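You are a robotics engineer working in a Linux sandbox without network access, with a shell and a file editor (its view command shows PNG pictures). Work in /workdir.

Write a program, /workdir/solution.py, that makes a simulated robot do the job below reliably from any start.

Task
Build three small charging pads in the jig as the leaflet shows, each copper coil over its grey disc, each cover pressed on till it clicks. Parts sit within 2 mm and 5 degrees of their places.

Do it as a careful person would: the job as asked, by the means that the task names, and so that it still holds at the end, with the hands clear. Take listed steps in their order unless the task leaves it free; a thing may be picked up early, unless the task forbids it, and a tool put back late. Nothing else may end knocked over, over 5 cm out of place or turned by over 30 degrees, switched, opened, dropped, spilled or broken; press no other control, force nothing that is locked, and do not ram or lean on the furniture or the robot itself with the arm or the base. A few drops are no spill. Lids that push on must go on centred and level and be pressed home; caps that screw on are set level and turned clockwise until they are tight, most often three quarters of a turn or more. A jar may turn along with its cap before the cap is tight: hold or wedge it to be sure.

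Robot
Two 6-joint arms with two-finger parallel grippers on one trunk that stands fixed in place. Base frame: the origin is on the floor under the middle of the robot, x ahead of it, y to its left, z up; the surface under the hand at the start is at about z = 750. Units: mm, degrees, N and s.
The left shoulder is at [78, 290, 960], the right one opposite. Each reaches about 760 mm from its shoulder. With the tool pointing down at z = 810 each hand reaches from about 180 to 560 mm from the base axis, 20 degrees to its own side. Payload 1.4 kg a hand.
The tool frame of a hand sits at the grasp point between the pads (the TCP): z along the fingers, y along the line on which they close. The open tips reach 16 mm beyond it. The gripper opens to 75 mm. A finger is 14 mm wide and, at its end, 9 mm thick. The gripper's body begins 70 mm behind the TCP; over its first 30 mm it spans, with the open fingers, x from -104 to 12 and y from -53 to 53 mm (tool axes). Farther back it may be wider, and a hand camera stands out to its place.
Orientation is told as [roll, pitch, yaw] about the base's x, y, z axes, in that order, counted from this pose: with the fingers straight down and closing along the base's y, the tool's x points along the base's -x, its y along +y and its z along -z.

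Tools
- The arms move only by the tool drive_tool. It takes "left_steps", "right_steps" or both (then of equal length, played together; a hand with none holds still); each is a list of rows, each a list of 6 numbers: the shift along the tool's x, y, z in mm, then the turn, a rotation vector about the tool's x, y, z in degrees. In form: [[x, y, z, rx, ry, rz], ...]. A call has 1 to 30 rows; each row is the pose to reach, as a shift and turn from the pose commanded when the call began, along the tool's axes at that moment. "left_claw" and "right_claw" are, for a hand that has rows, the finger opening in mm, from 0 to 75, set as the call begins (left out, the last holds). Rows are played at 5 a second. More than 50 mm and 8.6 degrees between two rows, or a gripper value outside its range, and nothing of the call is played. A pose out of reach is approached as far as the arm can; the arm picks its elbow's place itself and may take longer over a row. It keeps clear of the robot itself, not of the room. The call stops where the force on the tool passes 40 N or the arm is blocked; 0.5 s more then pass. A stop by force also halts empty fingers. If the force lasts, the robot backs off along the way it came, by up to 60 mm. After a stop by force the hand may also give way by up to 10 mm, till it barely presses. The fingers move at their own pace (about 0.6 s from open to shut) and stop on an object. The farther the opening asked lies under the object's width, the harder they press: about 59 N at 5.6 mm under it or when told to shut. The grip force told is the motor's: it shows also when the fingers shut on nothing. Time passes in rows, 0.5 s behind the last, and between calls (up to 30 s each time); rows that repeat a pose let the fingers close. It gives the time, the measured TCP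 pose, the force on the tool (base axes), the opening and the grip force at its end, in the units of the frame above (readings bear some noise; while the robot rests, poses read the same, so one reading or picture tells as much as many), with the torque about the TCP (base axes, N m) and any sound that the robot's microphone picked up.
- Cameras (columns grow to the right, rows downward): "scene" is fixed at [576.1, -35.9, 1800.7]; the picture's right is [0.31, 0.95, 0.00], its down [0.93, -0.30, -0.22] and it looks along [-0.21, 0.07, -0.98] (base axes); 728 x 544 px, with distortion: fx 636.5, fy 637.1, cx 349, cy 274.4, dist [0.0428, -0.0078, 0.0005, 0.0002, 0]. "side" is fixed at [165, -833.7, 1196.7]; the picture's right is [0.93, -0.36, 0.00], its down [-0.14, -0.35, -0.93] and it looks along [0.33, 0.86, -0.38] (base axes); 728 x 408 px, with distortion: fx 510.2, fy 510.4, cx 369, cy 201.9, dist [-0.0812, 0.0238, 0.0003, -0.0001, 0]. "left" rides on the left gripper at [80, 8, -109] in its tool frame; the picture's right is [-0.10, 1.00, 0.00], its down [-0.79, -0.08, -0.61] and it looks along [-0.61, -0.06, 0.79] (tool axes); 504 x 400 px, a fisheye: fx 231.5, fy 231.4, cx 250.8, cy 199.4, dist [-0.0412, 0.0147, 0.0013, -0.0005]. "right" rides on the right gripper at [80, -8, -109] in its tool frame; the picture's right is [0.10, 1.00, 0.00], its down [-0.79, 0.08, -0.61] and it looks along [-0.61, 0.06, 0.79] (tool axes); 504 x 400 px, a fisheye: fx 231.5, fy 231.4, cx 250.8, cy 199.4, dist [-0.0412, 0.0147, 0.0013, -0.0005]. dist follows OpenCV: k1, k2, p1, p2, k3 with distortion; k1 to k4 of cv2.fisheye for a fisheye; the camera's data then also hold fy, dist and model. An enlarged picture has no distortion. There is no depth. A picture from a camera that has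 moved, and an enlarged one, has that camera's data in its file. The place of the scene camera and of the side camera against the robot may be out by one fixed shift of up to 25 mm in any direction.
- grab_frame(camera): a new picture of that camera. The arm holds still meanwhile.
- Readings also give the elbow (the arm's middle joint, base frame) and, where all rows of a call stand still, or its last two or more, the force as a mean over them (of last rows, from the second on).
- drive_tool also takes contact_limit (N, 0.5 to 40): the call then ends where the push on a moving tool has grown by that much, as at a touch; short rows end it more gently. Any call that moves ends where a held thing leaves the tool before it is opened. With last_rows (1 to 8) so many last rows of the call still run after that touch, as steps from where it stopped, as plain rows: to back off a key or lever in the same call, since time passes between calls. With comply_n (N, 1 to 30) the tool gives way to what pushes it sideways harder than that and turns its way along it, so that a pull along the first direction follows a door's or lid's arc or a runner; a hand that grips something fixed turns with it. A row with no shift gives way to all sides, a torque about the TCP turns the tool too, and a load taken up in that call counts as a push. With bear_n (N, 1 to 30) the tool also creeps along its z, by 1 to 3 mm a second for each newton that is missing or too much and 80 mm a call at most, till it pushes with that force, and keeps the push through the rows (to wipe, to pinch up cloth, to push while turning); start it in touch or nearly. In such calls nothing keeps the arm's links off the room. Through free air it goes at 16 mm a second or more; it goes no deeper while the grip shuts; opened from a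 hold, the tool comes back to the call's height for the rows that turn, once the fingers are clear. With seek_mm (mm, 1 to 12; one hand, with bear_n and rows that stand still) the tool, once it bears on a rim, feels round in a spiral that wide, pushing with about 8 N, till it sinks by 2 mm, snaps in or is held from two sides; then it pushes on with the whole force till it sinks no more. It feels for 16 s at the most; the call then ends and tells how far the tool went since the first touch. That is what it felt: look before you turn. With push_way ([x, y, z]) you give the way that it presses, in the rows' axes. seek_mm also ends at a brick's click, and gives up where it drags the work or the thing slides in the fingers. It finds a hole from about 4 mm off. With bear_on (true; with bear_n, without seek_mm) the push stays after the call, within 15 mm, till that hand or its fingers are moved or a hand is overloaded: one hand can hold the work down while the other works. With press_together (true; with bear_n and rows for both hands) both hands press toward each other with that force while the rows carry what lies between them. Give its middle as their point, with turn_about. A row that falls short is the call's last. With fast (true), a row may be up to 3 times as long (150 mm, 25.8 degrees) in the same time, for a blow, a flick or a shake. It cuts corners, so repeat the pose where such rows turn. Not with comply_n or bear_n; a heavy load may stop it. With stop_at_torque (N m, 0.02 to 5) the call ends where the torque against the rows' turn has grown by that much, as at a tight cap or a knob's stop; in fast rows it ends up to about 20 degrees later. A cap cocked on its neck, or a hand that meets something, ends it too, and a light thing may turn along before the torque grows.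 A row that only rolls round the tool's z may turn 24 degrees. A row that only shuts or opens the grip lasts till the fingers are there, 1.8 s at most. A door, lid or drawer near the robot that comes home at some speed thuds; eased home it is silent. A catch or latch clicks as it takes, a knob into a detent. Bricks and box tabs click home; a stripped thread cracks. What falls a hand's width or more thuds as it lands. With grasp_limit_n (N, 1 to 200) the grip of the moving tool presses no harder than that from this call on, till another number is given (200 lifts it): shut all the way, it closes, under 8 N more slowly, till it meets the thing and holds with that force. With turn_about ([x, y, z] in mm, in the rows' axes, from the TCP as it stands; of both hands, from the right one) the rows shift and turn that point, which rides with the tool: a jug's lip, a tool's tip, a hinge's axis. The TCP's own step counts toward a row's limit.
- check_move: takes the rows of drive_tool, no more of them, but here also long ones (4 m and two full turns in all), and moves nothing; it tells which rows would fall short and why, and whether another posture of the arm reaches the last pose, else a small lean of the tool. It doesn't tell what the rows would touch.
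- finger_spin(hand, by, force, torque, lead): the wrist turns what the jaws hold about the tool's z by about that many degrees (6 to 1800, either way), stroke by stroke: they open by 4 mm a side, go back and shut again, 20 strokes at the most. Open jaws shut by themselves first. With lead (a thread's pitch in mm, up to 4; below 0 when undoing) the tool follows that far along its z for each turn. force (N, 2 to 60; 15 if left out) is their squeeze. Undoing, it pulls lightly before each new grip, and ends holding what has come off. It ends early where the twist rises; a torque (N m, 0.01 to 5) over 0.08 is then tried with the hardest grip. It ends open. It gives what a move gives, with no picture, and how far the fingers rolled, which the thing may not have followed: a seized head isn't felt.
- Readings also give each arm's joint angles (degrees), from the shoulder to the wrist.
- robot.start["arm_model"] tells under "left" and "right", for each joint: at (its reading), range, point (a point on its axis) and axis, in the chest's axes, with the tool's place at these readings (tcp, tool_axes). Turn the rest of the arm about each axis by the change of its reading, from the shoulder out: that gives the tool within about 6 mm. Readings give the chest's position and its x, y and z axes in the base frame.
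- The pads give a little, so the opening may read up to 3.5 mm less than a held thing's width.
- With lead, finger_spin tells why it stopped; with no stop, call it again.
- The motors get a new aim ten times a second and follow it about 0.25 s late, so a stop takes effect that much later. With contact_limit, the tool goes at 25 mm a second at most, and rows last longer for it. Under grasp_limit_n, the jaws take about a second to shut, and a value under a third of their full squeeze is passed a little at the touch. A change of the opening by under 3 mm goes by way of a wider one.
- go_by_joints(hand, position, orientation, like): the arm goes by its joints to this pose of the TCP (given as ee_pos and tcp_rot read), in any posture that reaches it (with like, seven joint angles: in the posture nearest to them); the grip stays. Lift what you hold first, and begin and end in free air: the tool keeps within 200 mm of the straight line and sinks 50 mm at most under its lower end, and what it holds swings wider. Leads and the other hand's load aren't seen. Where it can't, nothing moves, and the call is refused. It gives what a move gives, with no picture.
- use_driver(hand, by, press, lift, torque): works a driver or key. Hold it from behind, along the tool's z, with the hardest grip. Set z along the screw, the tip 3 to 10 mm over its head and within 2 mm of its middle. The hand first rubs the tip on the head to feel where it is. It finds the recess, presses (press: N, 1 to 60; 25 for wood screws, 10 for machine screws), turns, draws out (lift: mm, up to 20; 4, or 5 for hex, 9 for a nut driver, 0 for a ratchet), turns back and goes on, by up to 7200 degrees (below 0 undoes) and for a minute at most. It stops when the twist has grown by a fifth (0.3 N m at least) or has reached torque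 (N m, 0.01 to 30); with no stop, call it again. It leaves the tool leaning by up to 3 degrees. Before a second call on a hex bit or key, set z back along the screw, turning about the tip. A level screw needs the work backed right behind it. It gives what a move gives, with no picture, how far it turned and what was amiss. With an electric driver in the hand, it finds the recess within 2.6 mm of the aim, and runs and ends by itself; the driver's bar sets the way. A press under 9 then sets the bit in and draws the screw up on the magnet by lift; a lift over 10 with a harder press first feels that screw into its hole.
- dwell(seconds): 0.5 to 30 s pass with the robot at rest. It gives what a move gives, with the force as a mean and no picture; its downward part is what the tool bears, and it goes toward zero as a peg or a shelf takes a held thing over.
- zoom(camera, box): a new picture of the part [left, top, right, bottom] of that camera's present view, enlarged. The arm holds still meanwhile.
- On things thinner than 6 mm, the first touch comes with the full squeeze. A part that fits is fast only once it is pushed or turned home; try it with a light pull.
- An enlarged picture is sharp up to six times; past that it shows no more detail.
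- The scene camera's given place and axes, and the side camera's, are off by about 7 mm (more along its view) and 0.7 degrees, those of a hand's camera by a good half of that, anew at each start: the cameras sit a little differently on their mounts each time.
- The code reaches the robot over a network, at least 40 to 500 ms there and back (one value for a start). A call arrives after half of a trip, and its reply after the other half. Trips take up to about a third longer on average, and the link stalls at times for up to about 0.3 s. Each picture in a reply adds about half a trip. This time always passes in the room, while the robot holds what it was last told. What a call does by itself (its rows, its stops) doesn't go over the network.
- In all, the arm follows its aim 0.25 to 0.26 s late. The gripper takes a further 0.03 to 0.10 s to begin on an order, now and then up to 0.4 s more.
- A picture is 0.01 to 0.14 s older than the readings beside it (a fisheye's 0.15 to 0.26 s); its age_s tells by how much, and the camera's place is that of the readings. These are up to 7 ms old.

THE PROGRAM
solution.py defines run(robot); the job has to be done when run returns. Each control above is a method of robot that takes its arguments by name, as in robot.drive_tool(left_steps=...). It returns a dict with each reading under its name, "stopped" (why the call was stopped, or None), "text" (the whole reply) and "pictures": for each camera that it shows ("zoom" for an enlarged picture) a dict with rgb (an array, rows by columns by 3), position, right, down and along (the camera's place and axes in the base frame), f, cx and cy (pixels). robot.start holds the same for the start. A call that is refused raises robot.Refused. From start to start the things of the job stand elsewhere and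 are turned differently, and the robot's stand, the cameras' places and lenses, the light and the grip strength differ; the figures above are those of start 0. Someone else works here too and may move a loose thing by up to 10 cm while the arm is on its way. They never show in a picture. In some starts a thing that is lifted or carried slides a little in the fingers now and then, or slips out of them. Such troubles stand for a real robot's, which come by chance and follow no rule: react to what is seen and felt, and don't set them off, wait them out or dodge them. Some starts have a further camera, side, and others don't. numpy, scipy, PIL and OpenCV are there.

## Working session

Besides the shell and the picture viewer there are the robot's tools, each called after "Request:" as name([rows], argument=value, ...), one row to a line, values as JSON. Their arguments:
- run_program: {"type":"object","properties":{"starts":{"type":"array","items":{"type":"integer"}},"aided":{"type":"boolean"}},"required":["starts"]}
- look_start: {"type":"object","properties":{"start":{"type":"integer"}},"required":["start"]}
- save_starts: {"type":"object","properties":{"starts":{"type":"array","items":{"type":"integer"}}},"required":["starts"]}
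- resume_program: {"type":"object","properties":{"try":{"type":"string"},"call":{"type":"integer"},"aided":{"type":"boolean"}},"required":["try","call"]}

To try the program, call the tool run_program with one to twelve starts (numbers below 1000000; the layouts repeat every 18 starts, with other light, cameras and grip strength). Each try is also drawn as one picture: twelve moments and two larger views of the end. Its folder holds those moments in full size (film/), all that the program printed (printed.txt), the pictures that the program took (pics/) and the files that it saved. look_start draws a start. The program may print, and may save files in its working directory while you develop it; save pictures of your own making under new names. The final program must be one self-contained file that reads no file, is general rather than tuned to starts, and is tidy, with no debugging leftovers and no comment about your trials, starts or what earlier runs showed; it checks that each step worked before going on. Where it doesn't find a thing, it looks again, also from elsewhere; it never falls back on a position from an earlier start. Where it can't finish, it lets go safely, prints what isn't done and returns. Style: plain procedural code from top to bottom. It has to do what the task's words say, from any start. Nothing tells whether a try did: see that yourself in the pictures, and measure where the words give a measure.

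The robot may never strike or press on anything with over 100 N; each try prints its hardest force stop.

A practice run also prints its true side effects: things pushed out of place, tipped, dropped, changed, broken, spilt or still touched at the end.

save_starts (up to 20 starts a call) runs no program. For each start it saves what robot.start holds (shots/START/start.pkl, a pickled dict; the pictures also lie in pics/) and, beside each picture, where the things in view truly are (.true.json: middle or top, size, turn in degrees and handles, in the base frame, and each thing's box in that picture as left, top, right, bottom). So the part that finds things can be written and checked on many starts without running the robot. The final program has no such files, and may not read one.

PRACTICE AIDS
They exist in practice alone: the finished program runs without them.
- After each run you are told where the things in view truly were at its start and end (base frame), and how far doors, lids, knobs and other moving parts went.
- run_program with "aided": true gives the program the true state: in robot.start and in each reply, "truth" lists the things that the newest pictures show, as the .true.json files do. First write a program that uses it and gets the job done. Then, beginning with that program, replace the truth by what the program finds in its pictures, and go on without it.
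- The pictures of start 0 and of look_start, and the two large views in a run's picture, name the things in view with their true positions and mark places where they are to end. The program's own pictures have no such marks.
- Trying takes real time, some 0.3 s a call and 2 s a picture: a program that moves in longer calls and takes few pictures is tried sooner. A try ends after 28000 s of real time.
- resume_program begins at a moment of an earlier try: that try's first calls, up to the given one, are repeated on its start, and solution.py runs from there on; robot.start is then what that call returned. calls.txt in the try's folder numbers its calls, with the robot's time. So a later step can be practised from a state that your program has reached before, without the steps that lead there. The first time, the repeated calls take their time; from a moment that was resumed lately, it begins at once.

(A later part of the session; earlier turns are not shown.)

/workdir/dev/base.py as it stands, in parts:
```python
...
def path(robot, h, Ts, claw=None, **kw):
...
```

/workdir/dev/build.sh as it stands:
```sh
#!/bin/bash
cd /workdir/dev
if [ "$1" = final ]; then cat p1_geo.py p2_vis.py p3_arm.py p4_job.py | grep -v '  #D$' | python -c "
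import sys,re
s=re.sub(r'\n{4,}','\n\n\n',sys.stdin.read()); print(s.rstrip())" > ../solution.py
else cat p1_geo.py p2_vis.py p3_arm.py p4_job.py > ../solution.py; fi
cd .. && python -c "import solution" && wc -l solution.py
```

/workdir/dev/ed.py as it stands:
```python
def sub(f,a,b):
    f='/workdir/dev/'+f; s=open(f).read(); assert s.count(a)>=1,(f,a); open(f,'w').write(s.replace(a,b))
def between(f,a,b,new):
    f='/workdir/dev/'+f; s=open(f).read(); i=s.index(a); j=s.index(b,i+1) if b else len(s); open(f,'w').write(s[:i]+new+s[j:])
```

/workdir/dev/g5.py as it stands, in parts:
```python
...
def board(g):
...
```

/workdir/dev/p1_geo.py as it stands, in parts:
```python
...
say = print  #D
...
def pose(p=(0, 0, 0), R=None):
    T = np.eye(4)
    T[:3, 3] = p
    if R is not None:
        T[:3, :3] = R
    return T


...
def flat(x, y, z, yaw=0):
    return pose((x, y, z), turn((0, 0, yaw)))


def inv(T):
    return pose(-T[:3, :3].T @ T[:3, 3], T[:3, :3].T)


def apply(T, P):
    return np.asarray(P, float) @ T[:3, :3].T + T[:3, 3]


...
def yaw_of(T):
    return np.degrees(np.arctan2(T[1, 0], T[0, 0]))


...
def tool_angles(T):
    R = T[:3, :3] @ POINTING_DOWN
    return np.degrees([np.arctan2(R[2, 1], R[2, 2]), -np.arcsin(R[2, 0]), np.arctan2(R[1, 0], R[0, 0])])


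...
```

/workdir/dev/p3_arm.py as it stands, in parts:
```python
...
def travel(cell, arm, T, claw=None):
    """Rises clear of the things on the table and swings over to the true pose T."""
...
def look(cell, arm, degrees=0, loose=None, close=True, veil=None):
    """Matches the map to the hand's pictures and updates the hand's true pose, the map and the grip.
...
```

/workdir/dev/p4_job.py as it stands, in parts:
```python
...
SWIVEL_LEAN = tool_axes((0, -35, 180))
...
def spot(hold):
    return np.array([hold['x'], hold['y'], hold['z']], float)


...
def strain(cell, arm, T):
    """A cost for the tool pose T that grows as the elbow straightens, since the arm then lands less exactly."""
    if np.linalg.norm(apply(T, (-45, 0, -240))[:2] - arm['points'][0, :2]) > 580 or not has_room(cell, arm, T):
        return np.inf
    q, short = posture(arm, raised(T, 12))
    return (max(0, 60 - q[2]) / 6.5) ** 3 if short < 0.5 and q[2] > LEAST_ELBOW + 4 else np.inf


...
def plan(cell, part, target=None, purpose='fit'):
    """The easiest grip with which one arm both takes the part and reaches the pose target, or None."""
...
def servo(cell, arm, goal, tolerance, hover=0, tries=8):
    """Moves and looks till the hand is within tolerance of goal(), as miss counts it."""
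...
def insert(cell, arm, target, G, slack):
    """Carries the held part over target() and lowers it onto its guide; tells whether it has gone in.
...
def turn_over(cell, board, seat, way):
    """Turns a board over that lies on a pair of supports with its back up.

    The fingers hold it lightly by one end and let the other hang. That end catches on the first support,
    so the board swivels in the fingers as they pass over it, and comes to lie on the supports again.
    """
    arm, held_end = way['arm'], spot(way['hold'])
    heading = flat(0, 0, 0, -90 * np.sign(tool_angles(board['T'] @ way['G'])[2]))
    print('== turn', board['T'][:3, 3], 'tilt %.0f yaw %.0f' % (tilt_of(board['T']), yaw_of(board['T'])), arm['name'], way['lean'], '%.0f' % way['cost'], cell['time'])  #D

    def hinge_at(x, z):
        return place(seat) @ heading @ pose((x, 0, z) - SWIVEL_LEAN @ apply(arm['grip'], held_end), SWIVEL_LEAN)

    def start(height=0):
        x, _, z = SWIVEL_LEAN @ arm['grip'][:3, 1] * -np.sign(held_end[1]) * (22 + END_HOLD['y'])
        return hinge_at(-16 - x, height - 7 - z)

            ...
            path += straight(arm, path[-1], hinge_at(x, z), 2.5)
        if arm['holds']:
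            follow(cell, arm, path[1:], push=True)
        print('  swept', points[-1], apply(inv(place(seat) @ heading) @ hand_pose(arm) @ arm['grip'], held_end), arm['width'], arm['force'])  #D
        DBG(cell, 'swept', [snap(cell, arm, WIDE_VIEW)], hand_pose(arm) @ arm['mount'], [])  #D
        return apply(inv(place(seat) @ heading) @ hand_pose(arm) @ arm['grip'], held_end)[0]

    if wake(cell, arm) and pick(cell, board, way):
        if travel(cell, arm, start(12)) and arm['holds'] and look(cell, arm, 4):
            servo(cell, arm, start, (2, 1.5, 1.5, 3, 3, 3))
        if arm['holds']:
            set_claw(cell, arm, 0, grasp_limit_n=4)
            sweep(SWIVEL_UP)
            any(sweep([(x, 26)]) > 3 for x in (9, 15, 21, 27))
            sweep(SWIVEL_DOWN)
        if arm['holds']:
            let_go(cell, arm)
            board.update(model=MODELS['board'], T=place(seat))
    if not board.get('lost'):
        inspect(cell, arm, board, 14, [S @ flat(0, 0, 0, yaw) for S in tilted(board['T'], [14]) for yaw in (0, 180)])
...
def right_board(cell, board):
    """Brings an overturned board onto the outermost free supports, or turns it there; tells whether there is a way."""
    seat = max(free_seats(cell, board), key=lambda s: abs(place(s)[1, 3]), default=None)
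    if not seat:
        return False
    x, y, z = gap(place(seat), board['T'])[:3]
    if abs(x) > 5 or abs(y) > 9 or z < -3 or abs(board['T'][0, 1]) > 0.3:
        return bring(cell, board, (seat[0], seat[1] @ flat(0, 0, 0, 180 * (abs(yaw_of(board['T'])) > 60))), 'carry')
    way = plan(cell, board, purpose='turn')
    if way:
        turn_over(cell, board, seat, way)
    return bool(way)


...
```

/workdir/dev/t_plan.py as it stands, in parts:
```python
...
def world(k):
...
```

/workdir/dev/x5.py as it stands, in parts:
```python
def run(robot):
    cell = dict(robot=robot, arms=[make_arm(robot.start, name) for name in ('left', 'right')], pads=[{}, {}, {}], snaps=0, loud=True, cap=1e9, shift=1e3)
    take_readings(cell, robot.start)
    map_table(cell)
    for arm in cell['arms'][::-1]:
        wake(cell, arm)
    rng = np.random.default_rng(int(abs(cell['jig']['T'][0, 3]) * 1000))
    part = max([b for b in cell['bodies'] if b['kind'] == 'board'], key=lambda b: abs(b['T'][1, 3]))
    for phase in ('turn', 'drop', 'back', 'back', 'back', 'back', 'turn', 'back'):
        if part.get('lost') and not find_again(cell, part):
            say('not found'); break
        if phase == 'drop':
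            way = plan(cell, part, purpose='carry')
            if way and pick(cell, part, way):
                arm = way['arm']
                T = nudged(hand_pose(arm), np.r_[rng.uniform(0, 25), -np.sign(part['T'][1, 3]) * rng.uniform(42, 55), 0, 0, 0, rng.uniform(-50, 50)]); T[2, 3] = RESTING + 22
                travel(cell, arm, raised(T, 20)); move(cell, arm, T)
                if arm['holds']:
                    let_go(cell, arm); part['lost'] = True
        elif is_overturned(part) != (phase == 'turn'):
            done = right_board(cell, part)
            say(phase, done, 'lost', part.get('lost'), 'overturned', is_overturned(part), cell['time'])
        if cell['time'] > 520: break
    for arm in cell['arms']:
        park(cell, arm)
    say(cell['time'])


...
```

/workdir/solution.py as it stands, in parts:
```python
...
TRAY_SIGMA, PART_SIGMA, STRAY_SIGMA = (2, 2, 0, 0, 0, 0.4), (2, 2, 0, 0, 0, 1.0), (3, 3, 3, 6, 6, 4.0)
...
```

Request:
run_program(starts=[0,1,4,9], aided=true)

```text
start 0: the program ran to its end; ended at 396 s after 177 calls; force stops 0; side effects: none; picture: runs/031_start0/film.png
truly, at the start (base frame, mm): bottom shell middle [365.0, 333.0, 771.0], turned -4.0 degrees; ferrite disc middle [526.0, 177.0, 767.0], turned -90.0 degrees; copper coil middle [528.0, -51.0, 767.0], turned -90.0 degrees; circuit board middle [450.0, 86.0, 768.0], turned -90.0 degrees; bottom shell middle [465.0, 326.0, 771.0], turned -4.0 degrees; ferrite disc middle [527.0, 101.0, 767.0], turned -90.0 degrees; copper coil middle [529.0, -127.0, 767.0], turned -90.0 degrees; circuit board middle [451.0, -14.0, 768.0], turned -90.0 degrees; bottom shell middle [565.0, 320.0, 771.0], turned -4.0 degrees; ferrite disc middle [527.0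, 25.0, 767.0], turned -90.0 degrees; copper coil middle [529.0, -203.0, 767.0], turned -90.0 degrees; circuit board middle [452.0, -114.0, 768.0], turned -90.0 degrees; top cover middle [364.0, -322.0, 771.0], turned -4.0 degrees; top cover middle [463.0, -329.0, 771.0], turned -4.0 degrees; top cover middle [563.0, -336.0, 771.0], turned -4.0 degrees; peg board middle [498.0, -14.0, 761.0], turned -90.0 degrees
truly, at the end (base frame, mm): bottom shell middle [365.0, 333.0, 771.0], turned -4.0 degrees; ferrite disc middle [526.0, 177.0, 767.0], turned -90.0 degrees; copper coil middle [528.0, -51.0, 767.0], turned -90.0 degrees; circuit board middle [450.0, 86.0, 768.0], turned -90.0 degrees; bottom shell middle [465.0, 326.0, 771.0], turned -4.0 degrees; ferrite disc middle [527.0, 101.0, 767.0], turned -90.0 degrees; copper coil middle [531.0, -140.0, 776.0], turned -112.0 degrees; circuit board middle [451.0, -14.0, 768.0], turned -90.0 degrees; bottom shell middle [565.0, 320.0, 771.0], turned -4.0 degrees; ferrite disc middle [527.0, 25.0, 767.0], turned -90.0 degrees; copper coil middle [529.0, -203.0, 767.0], turned -90.0 degrees; circuit board middle [502.0, -163.0, 764.0], turned 8.0 degrees; top cover middle [364.0, -322.0, 771.0], turned -4.0 degrees; top cover middle [463.0, -329.0, 771.0], turned -4.0 degrees; top cover middle [563.0, -336.0, 771.0], turned -4.0 degrees; post cap middle [325.0, 445.0, 757.0], turned -90.0 degrees
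turn True lost True overturned False 206.9
turn True lost True overturned False 348.4
back True lost True overturned True 385.8
396.0

start 1: the program ran to its end; ended at 394 s after 171 calls; force stops 0; side effects: none; picture: runs/031_start1/film.png
truly, at the start (base frame, mm): bottom shell middle [389.0, 327.0, 771.0], turned -6.0 degrees; ferrite disc middle [588.0, 194.0, 767.0], turned -90.0 degrees; copper coil middle [586.0, -34.0, 767.0], turned -90.0 degrees; circuit board middle [510.0, 105.0, 768.0], turned -90.0 degrees; bottom shell middle [488.0, 317.0, 771.0], turned -6.0 degrees; ferrite disc middle [587.0, 118.0, 767.0], turned -90.0 degrees; copper coil middle [585.0, -110.0, 767.0], turned -90.0 degrees; circuit board middle [509.0, 5.0, 768.0], turned -90.0 degrees; bottom shell middle [588.0, 307.0, 771.0], turned -6.0 degrees; ferrite disc middle [586.0, 42.0, 767.0], turned -90.0 degrees; copper coil middle [585.0, -186.0, 767.0], turned -90.0 degrees; circuit board middle [508.0, -95.0, 768.0], turned -90.0 degrees; top cover middle [411.0, -331.0, 771.0], turned 8.0 degrees; top cover middle [510.0, -316.0, 771.0], turned 8.0 degrees; top cover middle [609.0, -302.0, 771.0], turned 8.0 degrees; shell board middle [489.0, 323.0, 758.0], turned -96.0 degrees
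truly, at the end (base frame, mm): bottom shell middle [389.0, 327.0, 771.0], turned -6.0 degrees; ferrite disc middle [588.0, 194.0, 767.0], turned -90.0 degrees; copper coil middle [586.0, -34.0, 767.0], turned -90.0 degrees; circuit board middle [510.0, 105.0, 768.0], turned -90.0 degrees; bottom shell middle [488.0, 317.0, 771.0], turned -6.0 degrees; ferrite disc middle [587.0, 118.0, 767.0], turned -90.0 degrees; copper coil middle [585.0, -110.0, 767.0], turned -90.0 degrees; circuit board middle [509.0, 5.0, 768.0], turned -90.0 degrees; bottom shell middle [588.0, 307.0, 771.0], turned -6.0 degrees; ferrite disc middle [586.0, 42.0, 767.0], turned -90.0 degrees; copper coil middle [585.0, -186.0, 767.0], turned -90.0 degrees; circuit board middle [506.0, -95.0, 768.0], turned -91.0 degrees; top cover middle [411.0, -331.0, 771.0], turned 8.0 degrees; top cover middle [510.0, -316.0, 771.0], turned 8.0 degrees; top cover middle [609.0, -302.0, 771.0], turned 8.0 degrees; post cap middle [375.0, 445.0, 757.0], turned -90.0 degrees
turn True lost True overturned False 207.6
turn True lost False overturned False 382.2
393.8

start 4: the program ran to its end; ended at 467 s after 183 calls; force stops 0; side effects: none; picture: runs/031_start4/film.png
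truly, at the start (base frame, mm): bottom shell middle [299.0, 305.0, 771.0], turned -3.0 degrees; ferrite disc middle [493.0, 192.0, 767.0], turned -89.0 degrees; copper coil middle [495.0, -36.0, 767.0], turned -89.0 degrees; circuit board middle [417.0, 101.0, 768.0], turned -89.0 degrees; bottom shell middle [399.0, 300.0, 771.0], turned -3.0 degrees; ferrite disc middle [494.0, 116.0, 767.0], turned -89.0 degrees; copper coil middle [496.0, -112.0, 767.0], turned -89.0 degrees; circuit board middle [418.0, 1.0, 768.0], turned -89.0 degrees; bottom shell middle [499.0, 295.0, 771.0], turned -3.0 degrees; ferrite disc middle [494.0, 40.0, 767.0], turned -89.0 degrees; copper coil middle [497.0, -188.0, 767.0], turned -89.0 degrees; circuit board middle [419.0, -99.0, 768.0], turned -89.0 degrees; top cover middle [264.0, -307.0, 771.0], turned -1.0 degrees; top cover middle [364.0, -308.0, 771.0], turned -1.0 degrees; top cover middle [464.0, -309.0, 771.0], turned -1.0 degrees; shell board middle [399.0, 307.0, 758.0], turned -93.0 degrees
truly, at the end (base frame, mm): bottom shell middle [299.0, 305.0, 771.0], turned -3.0 degrees; ferrite disc middle [493.0, 192.0, 767.0], turned -89.0 degrees; copper coil middle [496.0, -36.0, 767.0], turned -89.0 degrees; circuit board middle [417.0, 101.0, 768.0], turned -89.0 degrees; bottom shell middle [399.0, 300.0, 771.0], turned -3.0 degrees; ferrite disc middle [494.0, 116.0, 767.0], turned -89.0 degrees; copper coil middle [499.0, -115.0, 771.0], turned -92.0 degrees; circuit board middle [418.0, 1.0, 768.0], turned -89.0 degrees; bottom shell middle [499.0, 295.0, 771.0], turned -3.0 degrees; ferrite disc middle [495.0, 40.0, 767.0], turned -89.0 degrees; copper coil middle [494.0, -197.0, 768.0], turned -92.0 degrees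; circuit board middle [486.0, -143.0, 758.0], turned -60.0 degrees; top cover middle [264.0, -307.0, 771.0], turned -1.0 degrees; top cover middle [364.0, -308.0, 771.0], turned -1.0 degrees; top cover middle [464.0, -309.0, 771.0], turned -1.0 degrees; post cap middle [275.0, 445.0, 757.0], turned -90.0 degrees
turn True lost True overturned False 265.1
turn True lost False overturned False 451.4
466.7

start 9: the program ran to its end; ended at 289 s after 135 calls; force stops 0; side effects: none; picture: runs/031_start9/film.png
truly, at the start (base frame, mm): bottom shell middle [360.0, 282.0, 771.0], turned 2.0 degrees; ferrite disc middle [532.0, 129.0, 767.0], turned -89.0 degrees; copper coil middle [534.0, -99.0, 767.0], turned -89.0 degrees; circuit board middle [455.0, 39.0, 768.0], turned -89.0 degrees; bottom shell middle [460.0, 286.0, 771.0], turned 2.0 degrees; ferrite disc middle [532.0, 53.0, 767.0], turned -89.0 degrees; copper coil middle [534.0, -175.0, 767.0], turned -89.0 degrees; circuit board middle [456.0, -61.0, 768.0], turned -89.0 degrees; bottom shell middle [560.0, 289.0, 771.0], turned 2.0 degrees; ferrite disc middle [533.0, -23.0, 767.0], turned -89.0 degrees; copper coil middle [535.0, -251.0, 767.0], turned -89.0 degrees; circuit board middle [457.0, -161.0, 768.0], turned -89.0 degrees; top cover middle [310.0, -370.0, 771.0], turned 0.0 degrees; top cover middle [410.0, -370.0, 771.0], turned 0.0 degrees; top cover middle [510.0, -371.0, 771.0], turned 0.0 degrees; post cap middle [325.0, 395.0, 757.0], turned -90.0 degrees
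truly, at the end (base frame, mm): bottom shell middle [360.0, 282.0, 771.0], turned 2.0 degrees; ferrite disc middle [532.0, 129.0, 767.0], turned -89.0 degrees; copper coil middle [534.0, -99.0, 767.0], turned -89.0 degrees; circuit board middle [455.0, 39.0, 768.0], turned -89.0 degrees; bottom shell middle [460.0, 286.0, 771.0], turned 2.0 degrees; ferrite disc middle [532.0, 53.0, 767.0], turned -89.0 degrees; copper coil middle [534.0, -175.0, 767.0], turned -89.0 degrees; circuit board middle [456.0, -61.0, 768.0], turned -89.0 degrees; bottom shell middle [560.0, 289.0, 771.0], turned 2.0 degrees; ferrite disc middle [533.0, -23.0, 767.0], turned -89.0 degrees; copper coil middle [535.0, -251.0, 767.0], turned -89.0 degrees; circuit board middle [455.0, -162.0, 768.0], turned -89.0 degrees; top cover middle [310.0, -370.0, 771.0], turned 0.0 degrees; top cover middle [410.0, -370.0, 771.0], turned 0.0 degrees; top cover middle [510.0, -371.0, 771.0], turned 0.0 degrees; post cap middle [325.0, 395.0, 757.0], turned -90.0 degrees
turn True lost False overturned False 147.0
turn True lost False overturned False 278.4
288.5
```

```bash
cd /workdir; for s in 1 9; do echo "--- $s"; grep -v -e '^   move' -e '^  look' -e 'jump miss' -e 'truth form' -e '^  tray' -e survey -e mount runs/031_start$s/log.txt | cut -c1-170 | head -60; done
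```

```text
--- 1
REACH left hand out of reach, approached as far as the arm can: row 1 (row 1: the arm can't take that pose from this posture; short by 0.0 mm and 3.0 degree
== turn [ 510.22 -103.08  766.  ] tilt 0 yaw -1 right (15, -90, 0, -14, -5) 5 40.8
  servo [ 0.49 -1.47  1.88 -0.27 -0.18 -0.27]
  servo [  0.49  -1.47 -14.12  -0.27  -0.18  -0.27]
  servo [ 0.13 -0.31  0.08 -0.4  -0.19 -0.2 ]
  closed 16.5
      true circuit board [508, -95, 792] yaw -91.0 tilt 7
  NOTE grip changed [ 0.71  0.04 -0.93  3.76  0.66  0.53] 0.58 1.00
  grip vs plan [ 0.44  0.09 -1.02  3.42  0.84  0.63] width 16.5 tips 6.36
      true circuit board [521, -173, 788] yaw -90.0 tilt 48
      true cover board [510, -317, 758] yaw -82.0 tilt 0
  servo [ 49.37  14.17 -11.64   0.59   1.89  -1.96]
      true circuit board [504, -125, 778] yaw -87.0 tilt 48
  NOTE grip changed [-1.78  0.26  2.21 -1.56 -5.42  0.39] 0.53 0.57
  servo [ 5.32 -2.31  0.61  0.91  2.48 -4.88]
      true circuit board [507, -121, 781] yaw -87.0 tilt 47
  servo [ 1.75  0.42 -1.67  0.61  3.22 -4.76]
      true circuit board [506, -121, 780] yaw -87.0 tilt 47
  servo [ 0.46 -0.19 -0.89  0.39  3.25 -4.73]
  NOTE grip changed [ 1.66 -0.31 -2.67  1.91  2.58 -0.23] 0.49 0.52
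  servo [-3.15 -0.24 -3.2   0.38  3.23 -4.73]
      true circuit board [506, -124, 775] yaw -86.0 tilt 48
  servo [ 0.53 -0.41  1.78  0.11  2.16 -4.94]
      true circuit board [506, -124, 777] yaw -86.0 tilt 48
  servo [-0.52 -0.14 -0.46  0.13  2.16 -4.94]
      true circuit board [507, -124, 777] yaw -86.0 tilt 48
  servo [-1.16  0.32 -0.97  0.23  2.21 -4.95]
  swept (0, 28) [-79.21  -8.21  24.81] 17.1 [-1.9 -1.8  2.2]
      true circuit board [515, -164, 782] yaw -87.0 tilt 46
  swept (9, 26) [-79.86  -8.15  22.82] 17.1 [-8.9 -4.3  0.9]
      true circuit board [515, -162, 780] yaw -87.0 tilt 46
  swept (15, 26) [-75.26  -7.91  22.59] 17.1 [ 2.   0.8 -2.9]
      true circuit board [515, -160, 779] yaw -87.0 tilt 46
  swept (21, 26) [-76.66 -10.14  22.03] 17.1 [-12.1  -4.5   0.2]
      true circuit board [516, -159, 779] yaw -88.0 tilt 45
  swept (27, 26) [-72.68  -6.93  23.65] 17.1 [ 1.  -0.6 -2.3]
      true circuit board [514, -158, 780] yaw -86.0 tilt 45
  swept (15, 3) [-80.08 -11.81   3.68] 17.1 [-12.3  -7.2   2.7]
      true circuit board [517, -161, 766] yaw -86.0 tilt 22
      true circuit board [520, -162, 758] yaw -86.0 tilt 0
  inspect [0.27 0.27 0.26 0.24 0.24 0.24 0.22 0.22 0.2  0.19 0.18 0.17 0.17 0.17 0.14 0.13] [ -8.32 -22.37   4.   -11.53  12.25  -0.76] BACK
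NOTE lost board [ 509.87 -102.71  766.  ]
  above [('0.51 1.00', [521.0, -170.0], 2), ('0.23 0.86', [514.0, -106.0], 0)]
  view right [ 0.   -0.   15.69] [ 482.01 -185.99  816.  ]
  inspect [0.6  0.57 0.57 0.57 0.57 0.57 0.57 0.56 0.56 0.54 0.43] [-0.31  0.03 -8.77 -1.05  0.95 -0.91] 
NOTE found [ 520.45 -170.42  757.23] yaw 3 tilt 1
  servo [-1.08 -1.63  1.79 -0.85 -0.25 -0.08]
  servo [ -1.08  -1.63 -10.51  -0.85  -0.25  -0.08]
  servo [ 0.39 -1.51  0.83 -0.16 -0.52  0.46]
  servo [-0.84  0.2  -0.11  0.16  0.52  0.02]
  feel False
  closed 15.8
      true circuit board [523, -162, 782] yaw -87.0 tilt 0
  grip vs plan [-0.69 -0.07  0.63  0.82 -0.4   0.52] width 15.8 tips 1.72
NOTE lost board [ 522.8  -125.28  766.  ]
  above [('0.14 0.54', [521.0, -135.0], 0), ('0.20 0.37', [521.0, -115.0], 1)]
  view right [  0.   -10.    20.67] [ 469.38 -151.04  816.  ]
      true circuit board [520, -118, 765] yaw -61.0 tilt 17
  inspect [0.55] [-0.13  0.14 -4.69 14.32  7.95  0.43] 
NOTE found [ 522.67 -125.14  761.31] yaw 28 tilt 16
--- 9
REACH left hand out of reach, approached as far as the arm can: row 1 (row 1: the arm can't take that pose from this posture; short by 0.0 mm and 5.0 degree
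== turn [ 477.39 -147.43  766.  ] tilt 0 yaw 1 right (15, -90, 0, -14, -5) 4 38.9
  servo [-0.33  1.87 -0.77  0.2  -0.27  0.91]
  servo [ -0.33   1.87 -16.77   0.2   -0.27   0.91]
  servo [-0.33 -0.69  1.32 -0.48 -0.3  -0.48]
  servo [-1.88 -0.01 -0.16 -0.06  0.6  -1.17]
  servo [-0.81  0.1  -0.24 -0.09  0.6  -1.17]
  closed 16.3
      true circuit board [456, -161, 793] yaw -89.0 tilt 1
  grip vs plan [-0.   -0.06 -1.23  0.42  1.    0.72] width 16.3 tips 6.00
      true circuit board [464, -206, 787] yaw -91.0 tilt 50
  servo [ 14.76   6.99 -11.37   0.56   0.71  -0.23]
      true circuit board [457, -193, 775] yaw -90.0 tilt 51
  NOTE grip changed [ 1.78 -0.16 -2.22  0.43 -0.38 -0.05] 0.49 0.56
  servo [-1.38 -0.35 -0.4   0.18  0.03 -0.33]
  swept (0, 28) [-37.19 -15.5   28.29] 16.8 [-4.4 -3.4  0.5]
      true circuit board [472, -192, 783] yaw -88.0 tilt 49
  swept (9, 26) [-33.95 -16.24  26.66] 16.8 [-9.2 -6.5  0.7]
      true circuit board [473, -189, 782] yaw -88.0 tilt 49
  swept (15, 26) [-32.09 -18.63  25.86] 16.8 [-9.  -5.7  1. ]
      true circuit board [475, -187, 781] yaw -87.0 tilt 49
  swept (21, 26) [-28.95 -20.44  26.27] 16.8 [-7.7 -5.1  1.4]
      true circuit board [477, -184, 781] yaw -88.0 tilt 49
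  swept (27, 26) [-27.25 -22.25  26.61] 16.8 [-9.1 -6.3  0.9]
      true circuit board [479, -182, 781] yaw -87.0 tilt 49
  swept (15, 3) [-38.04 -20.31   7.82] 16.8 [-0.6 -1.5  3.5]
      true circuit board [477, -189, 768] yaw -88.0 tilt 25
      true circuit board [478, -192, 758] yaw -88.0 tilt 0
  inspect [0.59 0.25 0.25 0.23 0.22 0.2  0.19 0.18 0.18 0.17 0.17 0.16 0.13] [ 20.87 -29.64  -8.65   0.56   0.66   1.44] 
  servo [-3.52 -1.74  1.15  0.36  1.59 -0.3 ]
  servo [ -3.52  -1.74 -11.15   0.36   1.59  -0.3 ]
  servo [ 0.95 -0.15 -2.48  0.62  0.08  0.68]
  servo [ 1.53  0.1  -0.78  0.63 -0.16  0.9 ]
  feel True
  closed 43.1
      true circuit board [476, -192, 782] yaw -88.0 tilt 0
  grip vs plan [ 2.5   0.01  1.44  0.2   0.82 -0.09] width 43.1 tips 0.88
NOTE lost board [ 511.6  -125.97  766.  ]
  above [('0.56 0.99', [509.0, -125.0], 1), ('0.15 0.67', [522.0, -116.0], 3)]
  view right [ 0.   -0.   21.28] [ 471.11 -144.29  816.  ]
      true circuit board [492, -141, 758] yaw -129.0 tilt 0
  inspect [0.52 0.5  0.5  0.5  0.5  0.49 0.49 0.49 0.49 0.47 0.47] [ 1.22 -2.25 -7.4  -1.16  1.54 -0.06] 
NOTE found [ 510.   -127.38  758.6 ] yaw -39 tilt 2
== board [ 510.   -127.38  758.6 ] to [ 476.56 -146.84] right (0, 0, 4, 0, -2.2) 14 219.0
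  servo [-1.15 -2.21  1.86 -1.79  0.96  0.58]
  servo [ -1.15  -2.21 -10.44  -1.79   0.96   0.58]
  servo [-0.09  0.92 -2.   -0.13  1.15 -0.13]
  servo [ 1.24  1.02 -1.09 -0.07  0.83 -0.32]
  feel True
  closed 42.8
      true circuit board [493, -140, 783] yaw -129.0 tilt 2
  grip vs plan [ 1.32 -0.04  0.48  1.5  -0.07 -0.53] width 42.8 tips 2.29
      true circuit board [458, -161, 815] yaw -90.0 tilt 1
      true circuit board [455, -162, 784] yaw -89.0 tilt 1
  servo [-6.68 -1.93 -6.99 -0.22 -0.02 -0.11]
      true circuit board [458, -160, 777] yaw -89.0 tilt 1
  servo [ 0.11  0.12  0.03 -0.07 -0.64 -0.04]
      true circuit board [454, -162, 768] yaw -89.0 tilt 0
  down 2 [-1.63 -0.41  0.01 -0.08  0.36  0.33] lowest 2.64 [-9.1 -3.1  2.6]
      true circuit board [455, -162, 768] yaw -89.0 tilt 0
```

```bash
cd /workdir/dev; cat > /tmp/e8.py <<'E'
import sys; sys.path.insert(0,'/workdir/dev')
from ed import *
P='p4_job.py'
sub(P,"heading = flat(0, 0, 0, -90 * np.sign(tool_angles(board['T'] @ way['G'])[2]))","heading = flat(0, 0, 0, 90 * arm['side'])")
sub(P,"180 * (abs(yaw_of(board['T'])) > 60)","180 * (abs(yaw_of(board['T'])) > 120)")
E
python /tmp/e8.py; ./build.sh;  cat p1_geo.py p2_vis.py p3_arm.py p4_job.py x5.py > ../solution.py; cat > t_turn.py <<'E'
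from t_plan import *
for k in map(int,sys.argv[1:]):
    cell=world(k)
    for a in cell['arms']: a['q']=a['zero']
    s=''
    for b in [b for b in cell['bodies'] if b['kind']=='board']:
        b['sigma']=np.ones(6); w=plan(cell,b,purpose='turn'); b['sigma']=np.array(PART_SIGMA)
        if not w: s+=' | none'; continue
        a=w['arm']; he=apply(inv(w['G']),spot(w['hold']))
        s+=' | %d %s %s %.0f '%(b['T'][1,3],a['name'][0],w['lean'][:2],w['cost'])+str([round(min(99,strain(cell,a,b['T']@flat(0,0,0,90*a['side'])@pose((x,0,10)-SWIVEL_LEAN@he,SWIVEL_LEAN)))) for x in(-45,25)])
    say(k,s)
E
OMP_NUM_THREADS=1 python t_turn.py 0 1 2 3 4 5 6 7 8 9 10 11 12 13 14 15 16 17
```

```text
1818 solution.py
0  | 86 l (15, 90) 15 [0, 0] | -14 r (0, 90) 71 [0, 0] | -114 r (15, -90) 15 [0, 0]
1  | 105 l (15, 90) 15 [0, 0] | none | -95 r (15, -90) 15 [0, 0]
2  | 103 l (15, 90) 15 [0, 0] | none | -97 r (15, -90) 15 [0, 0]
3  | 125 l (15, 90) 15 [0, 0] | 25 l (15, 90) 16 [0, 0] | -75 r (15, -90) 15 [0, 0]
4  | 101 l (15, 90) 15 [0, 0] | 1 r (0, 90) 28 [0, 0] | -99 r (15, -90) 15 [0, 0]
5  | 55 l (15, 90) 15 [0, 0] | -45 r (15, -90) 15 [0, 0] | -145 r (15, -90) 15 [0, 0]
6  | 52 l (15, 90) 15 [0, 0] | -48 r (15, -90) 15 [0, 0] | -148 r (15, -90) 15 [0, 0]
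7  | 85 l (15, 90) 15 [0, 0] | -15 r (15, -90) 16 [1, 0] | -115 r (15, -90) 15 [0, 0]
8  | 129 l (15, 90) 15 [0, 0] | 29 l (15, 90) 16 [0, 0] | -71 r (15, -90) 16 [0, 0]
9  | 39 l (0, -90) 30 [0, 0] | -61 r (15, -90) 15 [0, 0] | -161 r (15, -90) 15 [0, 0]
10  | 102 l (15, 90) 15 [0, 0] | none | -98 r (15, -90) 15 [0, 0]
11  | 199 l (15, 90) 15 [0, 0] | 99 l (15, 90) 15 [0, 0] | none
12  | 154 l (15, 90) 15 [0, 0] | 54 l (15, 90) 15 [0, 0] | -46 r (15, -90) 15 [0, 0]
13  | 40 l (15, 90) 16 [0, 0] | -60 r (15, -90) 16 [0, 0] | -160 r (15, -90) 15 [0, 0]
14  | 137 l (15, 90) 15 [0, 0] | 37 l (0, -90) 30 [0, 0] | -63 r (15, -90) 15 [0, 0]
15  | 31 l (0, -90) 36 [0, 0] | -69 r (15, -90) 15 [0, 0] | -169 r (15, -90) 15 [0, 0]
16  | 32 l (15, 90) 16 [0, 0] | -68 r (15, -90) 16 [0, 0] | -168 r (15, -90) 15 [0, 0]
17  | 40 l (15, 90) 15 [0, 0] | -60 r (15, -90) 15 [0, 0] | -160 r (15, -90) 15 [0, 0]
```

```bash
cd /workdir/dev; cat > /tmp/e9.py <<'E'
import sys; sys.path.insert(0,'/workdir/dev')
from ed import *
P='p4_job.py'
sub(P,"""        if travel(cell, arm, start(12)) and arm['holds'] and look(cell, arm, 4):
            servo(cell, arm, start, (2, 1.5, 1.5, 3, 3, 3))
        if arm['holds']:
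            set_claw""","""        travel(cell, arm, start(35))
        if arm['holds'] and look(cell, arm, 4):
            servo(cell, arm, start, (2, 1.5, 1.5, 3, 3, 3))
        if arm['holds']:
            set_claw""")
E
python /tmp/e9.py; ./build.sh; sed -i 's/> 520: break/> 420: break/' x5.py; cat p1_geo.py p2_vis.py p3_arm.py p4_job.py x5.py > ../solution.py
```

```text
1819 solution.py
```

Request:
run_program(starts=[0,1,4,9], aided=true)

```text
start 0: the program ran to its end; ended at 445 s after 208 calls; force stops 0; side effects: none; picture: runs/032_start0/film.png
truly, at the start (base frame, mm): bottom shell middle [365.0, 333.0, 771.0], turned -4.0 degrees; ferrite disc middle [526.0, 177.0, 767.0], turned -90.0 degrees; copper coil middle [528.0, -51.0, 767.0], turned -90.0 degrees; circuit board middle [450.0, 86.0, 768.0], turned -90.0 degrees; bottom shell middle [465.0, 326.0, 771.0], turned -4.0 degrees; ferrite disc middle [527.0, 101.0, 767.0], turned -90.0 degrees; copper coil middle [529.0, -127.0, 767.0], turned -90.0 degrees; circuit board middle [451.0, -14.0, 768.0], turned -90.0 degrees; bottom shell middle [565.0, 320.0, 771.0], turned -4.0 degrees; ferrite disc middle [527.0, 25.0, 767.0], turned -90.0 degrees; copper coil middle [529.0, -203.0, 767.0], turned -90.0 degrees; circuit board middle [452.0, -114.0, 768.0], turned -90.0 degrees; top cover middle [364.0, -322.0, 771.0], turned -4.0 degrees; top cover middle [463.0, -329.0, 771.0], turned -4.0 degrees; top cover middle [563.0, -336.0, 771.0], turned -4.0 degrees; peg board middle [498.0, -14.0, 761.0], turned -90.0 degrees
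truly, at the end (base frame, mm): bottom shell middle [365.0, 333.0, 771.0], turned -4.0 degrees; ferrite disc middle [526.0, 177.0, 767.0], turned -90.0 degrees; copper coil middle [528.0, -51.0, 767.0], turned -90.0 degrees; circuit board middle [450.0, 86.0, 768.0], turned -90.0 degrees; bottom shell middle [465.0, 326.0, 771.0], turned -4.0 degrees; ferrite disc middle [527.0, 101.0, 767.0], turned -90.0 degrees; copper coil middle [529.0, -127.0, 767.0], turned -90.0 degrees; circuit board middle [441.0, -17.0, 764.0], turned -90.0 degrees; bottom shell middle [565.0, 320.0, 771.0], turned -4.0 degrees; ferrite disc middle [528.0, 25.0, 767.0], turned -90.0 degrees; copper coil middle [529.0, -203.0, 767.0], turned -90.0 degrees; circuit board middle [457.0, -63.0, 757.0], turned -62.0 degrees; top cover middle [364.0, -322.0, 771.0], turned -4.0 degrees; top cover middle [463.0, -329.0, 771.0], turned -4.0 degrees; top cover middle [563.0, -336.0, 771.0], turned -4.0 degrees; post cap middle [325.0, 445.0, 757.0], turned -90.0 degrees
turn True lost False overturned True 137.4
back True lost True overturned True 239.6
back True lost True overturned True 300.6
back True lost False overturned True 382.0
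back True lost False overturned True 433.7
445.1

start 1: the program ran to its end; ended at 470 s after 205 calls; force stops 0; side effects: none; picture: runs/032_start1/film.png
truly, at the start (base frame, mm): bottom shell middle [389.0, 327.0, 771.0], turned -6.0 degrees; ferrite disc middle [588.0, 194.0, 767.0], turned -90.0 degrees; copper coil middle [586.0, -34.0, 767.0], turned -90.0 degrees; circuit board middle [510.0, 105.0, 768.0], turned -90.0 degrees; bottom shell middle [488.0, 317.0, 771.0], turned -6.0 degrees; ferrite disc middle [587.0, 118.0, 767.0], turned -90.0 degrees; copper coil middle [585.0, -110.0, 767.0], turned -90.0 degrees; circuit board middle [509.0, 5.0, 768.0], turned -90.0 degrees; bottom shell middle [588.0, 307.0, 771.0], turned -6.0 degrees; ferrite disc middle [586.0, 42.0, 767.0], turned -90.0 degrees; copper coil middle [585.0, -186.0, 767.0], turned -90.0 degrees; circuit board middle [508.0, -95.0, 768.0], turned -90.0 degrees; top cover middle [411.0, -331.0, 771.0], turned 8.0 degrees; top cover middle [510.0, -316.0, 771.0], turned 8.0 degrees; top cover middle [609.0, -302.0, 771.0], turned 8.0 degrees; shell board middle [489.0, 323.0, 758.0], turned -96.0 degrees
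truly, at the end (base frame, mm): bottom shell middle [389.0, 327.0, 771.0], turned -6.0 degrees; ferrite disc middle [575.0, 223.0, 767.0], turned -89.0 degrees; copper coil middle [577.0, -5.0, 767.0], turned -89.0 degrees; circuit board middle [499.0, 132.0, 768.0], turned -89.0 degrees; bottom shell middle [488.0, 317.0, 771.0], turned -6.0 degrees; ferrite disc middle [576.0, 147.0, 767.0], turned -89.0 degrees; copper coil middle [578.0, -81.0, 767.0], turned -89.0 degrees; circuit board middle [500.0, 32.0, 768.0], turned -89.0 degrees; bottom shell middle [588.0, 307.0, 771.0], turned -6.0 degrees; ferrite disc middle [576.0, 71.0, 767.0], turned -89.0 degrees; copper coil middle [579.0, -157.0, 767.0], turned -89.0 degrees; circuit board middle [502.0, -70.0, 767.0], turned -89.0 degrees; top cover middle [411.0, -331.0, 771.0], turned 8.0 degrees; top cover middle [510.0, -316.0, 771.0], turned 8.0 degrees; top cover middle [609.0, -302.0, 771.0], turned 8.0 degrees; post cap middle [375.0, 445.0, 757.0], turned -90.0 degrees
turn True lost False overturned True 143.8
back True lost False overturned True 312.5
back True lost False overturned False 386.1
turn True lost False overturned True 457.7
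469.5

start 4: the program ran to its end; ended at 332 s after 119 calls; force stops 0; side effects: none; picture: runs/032_start4/film.png
truly, at the start (base frame, mm): bottom shell middle [299.0, 305.0, 771.0], turned -3.0 degrees; ferrite disc middle [493.0, 192.0, 767.0], turned -89.0 degrees; copper coil middle [495.0, -36.0, 767.0], turned -89.0 degrees; circuit board middle [417.0, 101.0, 768.0], turned -89.0 degrees; bottom shell middle [399.0, 300.0, 771.0], turned -3.0 degrees; ferrite disc middle [494.0, 116.0, 767.0], turned -89.0 degrees; copper coil middle [496.0, -112.0, 767.0], turned -89.0 degrees; circuit board middle [418.0, 1.0, 768.0], turned -89.0 degrees; bottom shell middle [499.0, 295.0, 771.0], turned -3.0 degrees; ferrite disc middle [494.0, 40.0, 767.0], turned -89.0 degrees; copper coil middle [497.0, -188.0, 767.0], turned -89.0 degrees; circuit board middle [419.0, -99.0, 768.0], turned -89.0 degrees; top cover middle [264.0, -307.0, 771.0], turned -1.0 degrees; top cover middle [364.0, -308.0, 771.0], turned -1.0 degrees; top cover middle [464.0, -309.0, 771.0], turned -1.0 degrees; shell board middle [399.0, 307.0, 758.0], turned -93.0 degrees
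truly, at the end (base frame, mm): bottom shell middle [299.0, 305.0, 771.0], turned -3.0 degrees; ferrite disc middle [493.0, 192.0, 767.0], turned -89.0 degrees; copper coil middle [495.0, -36.0, 767.0], turned -89.0 degrees; circuit board middle [417.0, 101.0, 768.0], turned -89.0 degrees; bottom shell middle [399.0, 300.0, 771.0], turned -3.0 degrees; ferrite disc middle [494.0, 116.0, 767.0], turned -89.0 degrees; copper coil middle [496.0, -112.0, 767.0], turned -89.0 degrees; circuit board middle [419.0, -1.0, 768.0], turned -107.0 degrees; bottom shell middle [499.0, 295.0, 771.0], turned -3.0 degrees; ferrite disc middle [494.0, 40.0, 767.0], turned -89.0 degrees; copper coil middle [497.0, -188.0, 767.0], turned -89.0 degrees; circuit board middle [423.0, -47.0, 757.0], turned -113.0 degrees; top cover middle [264.0, -307.0, 771.0], turned -1.0 degrees; top cover middle [364.0, -308.0, 771.0], turned -1.0 degrees; top cover middle [464.0, -309.0, 771.0], turned -1.0 degrees; post cap middle [275.0, 445.0, 757.0], turned -90.0 degrees
turn True lost False overturned True 147.7
turn True lost True overturned False 237.8
back True lost True overturned True 322.6
331.7

start 9: the program ran to its end; ended at 447 s after 178 calls; force stops 0; side effects: none; picture: runs/032_start9/film.png
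truly, at the start (base frame, mm): bottom shell middle [360.0, 282.0, 771.0], turned 2.0 degrees; ferrite disc middle [532.0, 129.0, 767.0], turned -89.0 degrees; copper coil middle [534.0, -99.0, 767.0], turned -89.0 degrees; circuit board middle [455.0, 39.0, 768.0], turned -89.0 degrees; bottom shell middle [460.0, 286.0, 771.0], turned 2.0 degrees; ferrite disc middle [532.0, 53.0, 767.0], turned -89.0 degrees; copper coil middle [534.0, -175.0, 767.0], turned -89.0 degrees; circuit board middle [456.0, -61.0, 768.0], turned -89.0 degrees; bottom shell middle [560.0, 289.0, 771.0], turned 2.0 degrees; ferrite disc middle [533.0, -23.0, 767.0], turned -89.0 degrees; copper coil middle [535.0, -251.0, 767.0], turned -89.0 degrees; circuit board middle [457.0, -161.0, 768.0], turned -89.0 degrees; top cover middle [310.0, -370.0, 771.0], turned 0.0 degrees; top cover middle [410.0, -370.0, 771.0], turned 0.0 degrees; top cover middle [510.0, -371.0, 771.0], turned 0.0 degrees; post cap middle [325.0, 395.0, 757.0], turned -90.0 degrees
truly, at the end (base frame, mm): bottom shell middle [360.0, 282.0, 771.0], turned 2.0 degrees; ferrite disc middle [532.0, 129.0, 767.0], turned -89.0 degrees; copper coil middle [534.0, -99.0, 767.0], turned -89.0 degrees; circuit board middle [456.0, 39.0, 768.0], turned -89.0 degrees; bottom shell middle [460.0, 286.0, 771.0], turned 2.0 degrees; ferrite disc middle [532.0, 53.0, 767.0], turned -89.0 degrees; copper coil middle [534.0, -175.0, 767.0], turned -89.0 degrees; circuit board middle [457.0, -60.0, 768.0], turned -93.0 degrees; bottom shell middle [560.0, 289.0, 771.0], turned 2.0 degrees; ferrite disc middle [533.0, -23.0, 767.0], turned -89.0 degrees; copper coil middle [535.0, -251.0, 767.0], turned -89.0 degrees; circuit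 board middle [468.0, -106.0, 757.0], turned -63.0 degrees; top cover middle [310.0, -370.0, 771.0], turned 0.0 degrees; top cover middle [410.0, -370.0, 771.0], turned 0.0 degrees; top cover middle [510.0, -371.0, 771.0], turned 0.0 degrees; post cap middle [325.0, 395.0, 757.0], turned -90.0 degrees
turn True lost False overturned True 134.1
back True lost True overturned True 242.5
back True lost True overturned True 302.6
back True lost True overturned True 363.2
back True lost True overturned True 436.4
447.3
```

```bash
cd /workdir; for s in 0 4; do echo "--- $s"; grep -v -e '^   move' -e '^  look' -e 'jump miss' -e 'truth form' -e '^  tray' -e survey -e mount -e '^  servo' -e REACH runs/032_start$s/log.txt | cut -c1-150 | head -84; done
```

```text
--- 0
== turn [ 435.16 -132.63  766.  ] tilt 0 yaw 1 right (15, -90, 0, -14, -5) 4 55.1
  closed 16.0
      true circuit board [450, -114, 791] yaw -89.0 tilt 0
  grip vs plan [-0.78  0.08 -1.45 -1.74  0.47 -0.07] width 16.0 tips 6.32
      true circuit board [449, -82, 812] yaw 90.0 tilt 51
      true circuit board [449, -86, 775] yaw 89.0 tilt 50
      true circuit board [452, -85, 777] yaw 89.0 tilt 50
  swept (0, 28) [-7.53  0.17 33.7 ] 17.0 [ 7.1  3.8 -2.1]
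      true circuit board [451, -105, 786] yaw -89.0 tilt 95
  swept (9, 26) [ 5.34 -0.64 28.12] 17.0 [-2.3  1.2  2.4]
      true circuit board [451, -112, 783] yaw -89.0 tilt 118
  swept (15, 3) [14.21  2.23  6.52] 17.0 [-2.1  0.8  5.3]
      true circuit board [454, -114, 769] yaw -89.0 tilt 162
      true circuit board [454, -114, 768] yaw -90.0 tilt 170
  inspect [0.66 0.66 0.65 0.61 0.6  0.26 0.25 0.22 0.22 0.21 0.13] [  2.74   0.02   2.45 -10.05  -0.22  -0.39] BACK
  feel False
  closed 43.2
      true circuit board [453, -115, 791] yaw -90.0 tilt 170
  grip vs plan [ 2.07  0.    0.78 -0.36  0.4  -0.39] width 43.2 tips 1.59
NOTE lost board [440.88 -79.28 766.  ]
  above [('0.55 0.90 back', [438.0, -82.0], 13), ('0.26 0.90', [431.0, -53.0], 1)]
  view right [ 0.   -0.   29.98] [ 403.26 -107.08  816.  ]
      true circuit board [451, -19, 768] yaw -93.0 tilt 0
      true circuit board [455, -64, 757] yaw -63.0 tilt 167
  inspect [0.64 0.61 0.61 0.61 0.54 0.52 0.44 0.43 0.4  0.36 0.34] [ -1.36  -0.78  -5.65   3.02 -10.58   0.02] BACK
NOTE found [436.21 -82.96 760.35] yaw 26 tilt 11
== board [436.21 -82.96 760.35] to [ 434.12 -132.33] right (0, -90, 0, 0, -2.2) 14 210.3
  feel True
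  closed 0.1
NOTE lost board [436.58 -81.6  766.  ]
  above [('0.55 0.90 back', [438.0, -82.0], 13), ('0.25 0.92', [431.0, -53.0], 2)]
  view right [ 0.   -0.   29.96] [ 403.92 -106.83  816.  ]
      true circuit board [455, -63, 757] yaw -63.0 tilt 167
  inspect [0.63 0.54 0.48 0.45 0.45 0.43 0.42 0.41 0.39 0.33 0.23] [ -1.3   -0.67  -5.65   3.16 -10.59  -0.6 ] BACK
NOTE found [436.95 -82.61 760.35] yaw 26 tilt 11
== board [436.95 -82.61 760.35] to [ 434.08 -132.22] right (0, 90, 0, 0, -2.2) 16 272.6
  feel True
  closed 0.0
NOTE lost board [438.25 -82.91 766.  ]
  above [('0.55 0.89 back', [439.0, -82.0], 12), ('0.25 0.92', [431.0, -53.0], 2)]
  view right [ 0.   -0.   33.58] [398.65 -80.43 816.  ]
      true circuit board [456, -63, 757] yaw -62.0 tilt 167
  inspect [0.37 0.37 0.36 0.36 0.36 0.36 0.35 0.35 0.35 0.23 0.21] [ -11.      2.5   -13.26  -51.14   -2.61 -172.14] BACK
NOTE found [420.33 -50.93 752.74] yaw -2 tilt 33
== board [420.33 -50.93 752.74] to [ 434.14 -132.24] right (35, 0, -4, 0, -2.2) 210 332.0
      true circuit board [451, -3, 780] yaw -106.0 tilt 79
      true circuit board [451, -3, 780] yaw -108.0 tilt 80
      true circuit board [450, -3, 780] yaw -108.0 tilt 81
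      true circuit board [450, -3, 780] yaw -112.0 tilt 82
      true ferrite disc [526, 176, 767] yaw -90.0 tilt 0
      true copper coil [528, -52, 767] yaw -90.0 tilt 0
      true ferrite disc [527, 100, 767] yaw -90.0 tilt 0
      true copper coil [529, -128, 767] yaw -90.0 tilt 0
      true ferrite disc [527, 24, 767] yaw -90.0 tilt 0
      true copper coil [529, -204, 767] yaw -90.0 tilt 0
      true circuit board [451, -17, 768] yaw -85.0 tilt 0
  inspect [0.39 0.37 0.37 0.37 0.36] [ 0.47  0.1  -0.03 -0.59 -0.84 -0.09] BACK
== board [420.79 -53.47 751.63] to [ 434.07 -132.38] right (35, 0, -4, 0, -2.2) 241 382.0
      true circuit board [444, -17, 772] yaw -88.0 tilt 64
      true circuit board [441, -18, 765] yaw -90.0 tilt 90
      true circuit board [441, -17, 765] yaw -90.0 tilt 90
      true circuit board [457, -63, 757] yaw -62.0 tilt 167
      true ferrite disc [528, 25, 767] yaw -90.0 tilt 0
      true circuit board [441, -17, 764] yaw -90.0 tilt 90
  inspect [0.43 0.41 0.39 0.38 0.35 0.35 0.3 ] [ 0.88 -0.25  0.02 -0.31 -4.26  0.21] BACK
--- 4
== turn [ 386.98 -110.55  766.  ] tilt 0 yaw 0 right (15, -90, 0, -14, -5) 4 60.0
  closed 16.6
      true circuit board [419, -99, 794] yaw -90.0 tilt 1
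  grip vs plan [ 1.41  0.05 -2.38  0.41  1.49  1.1 ] width 16.6 tips 7.34
      true circuit board [414, -67, 812] yaw 90.0 tilt 50
      true circuit board [417, -69, 776] yaw 89.0 tilt 48
  swept (0, 28) [-9.17 -1.69 31.03] 16.9 [ 5.9  4.9 -2.7]
      true circuit board [416, -89, 783] yaw -86.0 tilt 92
  swept (9, 26) [ 1.05 -1.18 29.41] 17.0 [ 4.2  4.4 -1.7]
      true circuit board [416, -94, 782] yaw -88.0 tilt 110
  swept (15, 26) [ 8.12 -1.02 28.41] 16.9 [ 4.8  4.3 -2.6]
      true circuit board [417, -98, 782] yaw -89.0 tilt 121
  swept (15, 3) [11.03  1.85 10.8 ] 16.9 [-0.7 -1.   5.4]
      true circuit board [421, -96, 771] yaw -89.0 tilt 149
      true circuit board [420, -97, 767] yaw -93.0 tilt 167
  inspect [0.64 0.61 0.61 0.6  0.6  0.52 0.52 0.52 0.38 0.35 0.3  0.21 0.18] [  0.98   1.28   2.34   0.38 -13.06  -4.12] BACK
  feel False
  closed 42.9
      true circuit board [419, -98, 790] yaw -93.0 tilt 168
  grip vs plan [-1.57 -0.01 -1.29 -0.67  0.3   0.43] width 42.9 tips 3.78
NOTE lost board [391.52 -58.5  766.  ]
  above [('0.49 0.76 back', [393.0, -58.0], 2), ('0.31 0.69', [385.0, 76.0], 5), ('0.19 0.43', [388.0, -108.0], 3)]
  view right [ 0.   -0.   36.05] [361.3  -86.37 816.  ]
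      true circuit board [423, -47, 757] yaw -113.0 tilt 167
  inspect [0.47 0.45 0.45 0.44 0.44 0.44 0.44 0.38 0.38 0.38 0.36] [-3.21 -2.49 -3.61 -6.62 -9.28 -0.21] 
NOTE found [389.39 -60.5  762.39] yaw -24 tilt 11
== board [389.39 -60.5  762.39] to [ 387.06 -110.81] right (0, 90, 0, 0, -2.2) 14 227.8
NOTE lost board [390.36 -60.07 766.  ]
  above [('0.49 0.76 back', [393.0, -58.0], 2), ('0.19 0.43', [388.0, -108.0], 3)]
  view right [ 0.   -0.   36.06] [361.23 -86.41 816.  ]
  inspect [0.63 0.6  0.6  0.6  0.6  0.6  0.54 0.53 0.52 0.51 0.51] [-3.71 -2.91 -2.49 -7.5  -9.61 -0.44] BACK
NOTE found [388.81 -60.95 763.51] yaw -24 tilt 12
== board [388.81 -60.95 763.51] to [ 387.15 -110.93] right (0, 90, 0, 0, -2.2) 14 283.2
  feel True
  closed 0.0
```

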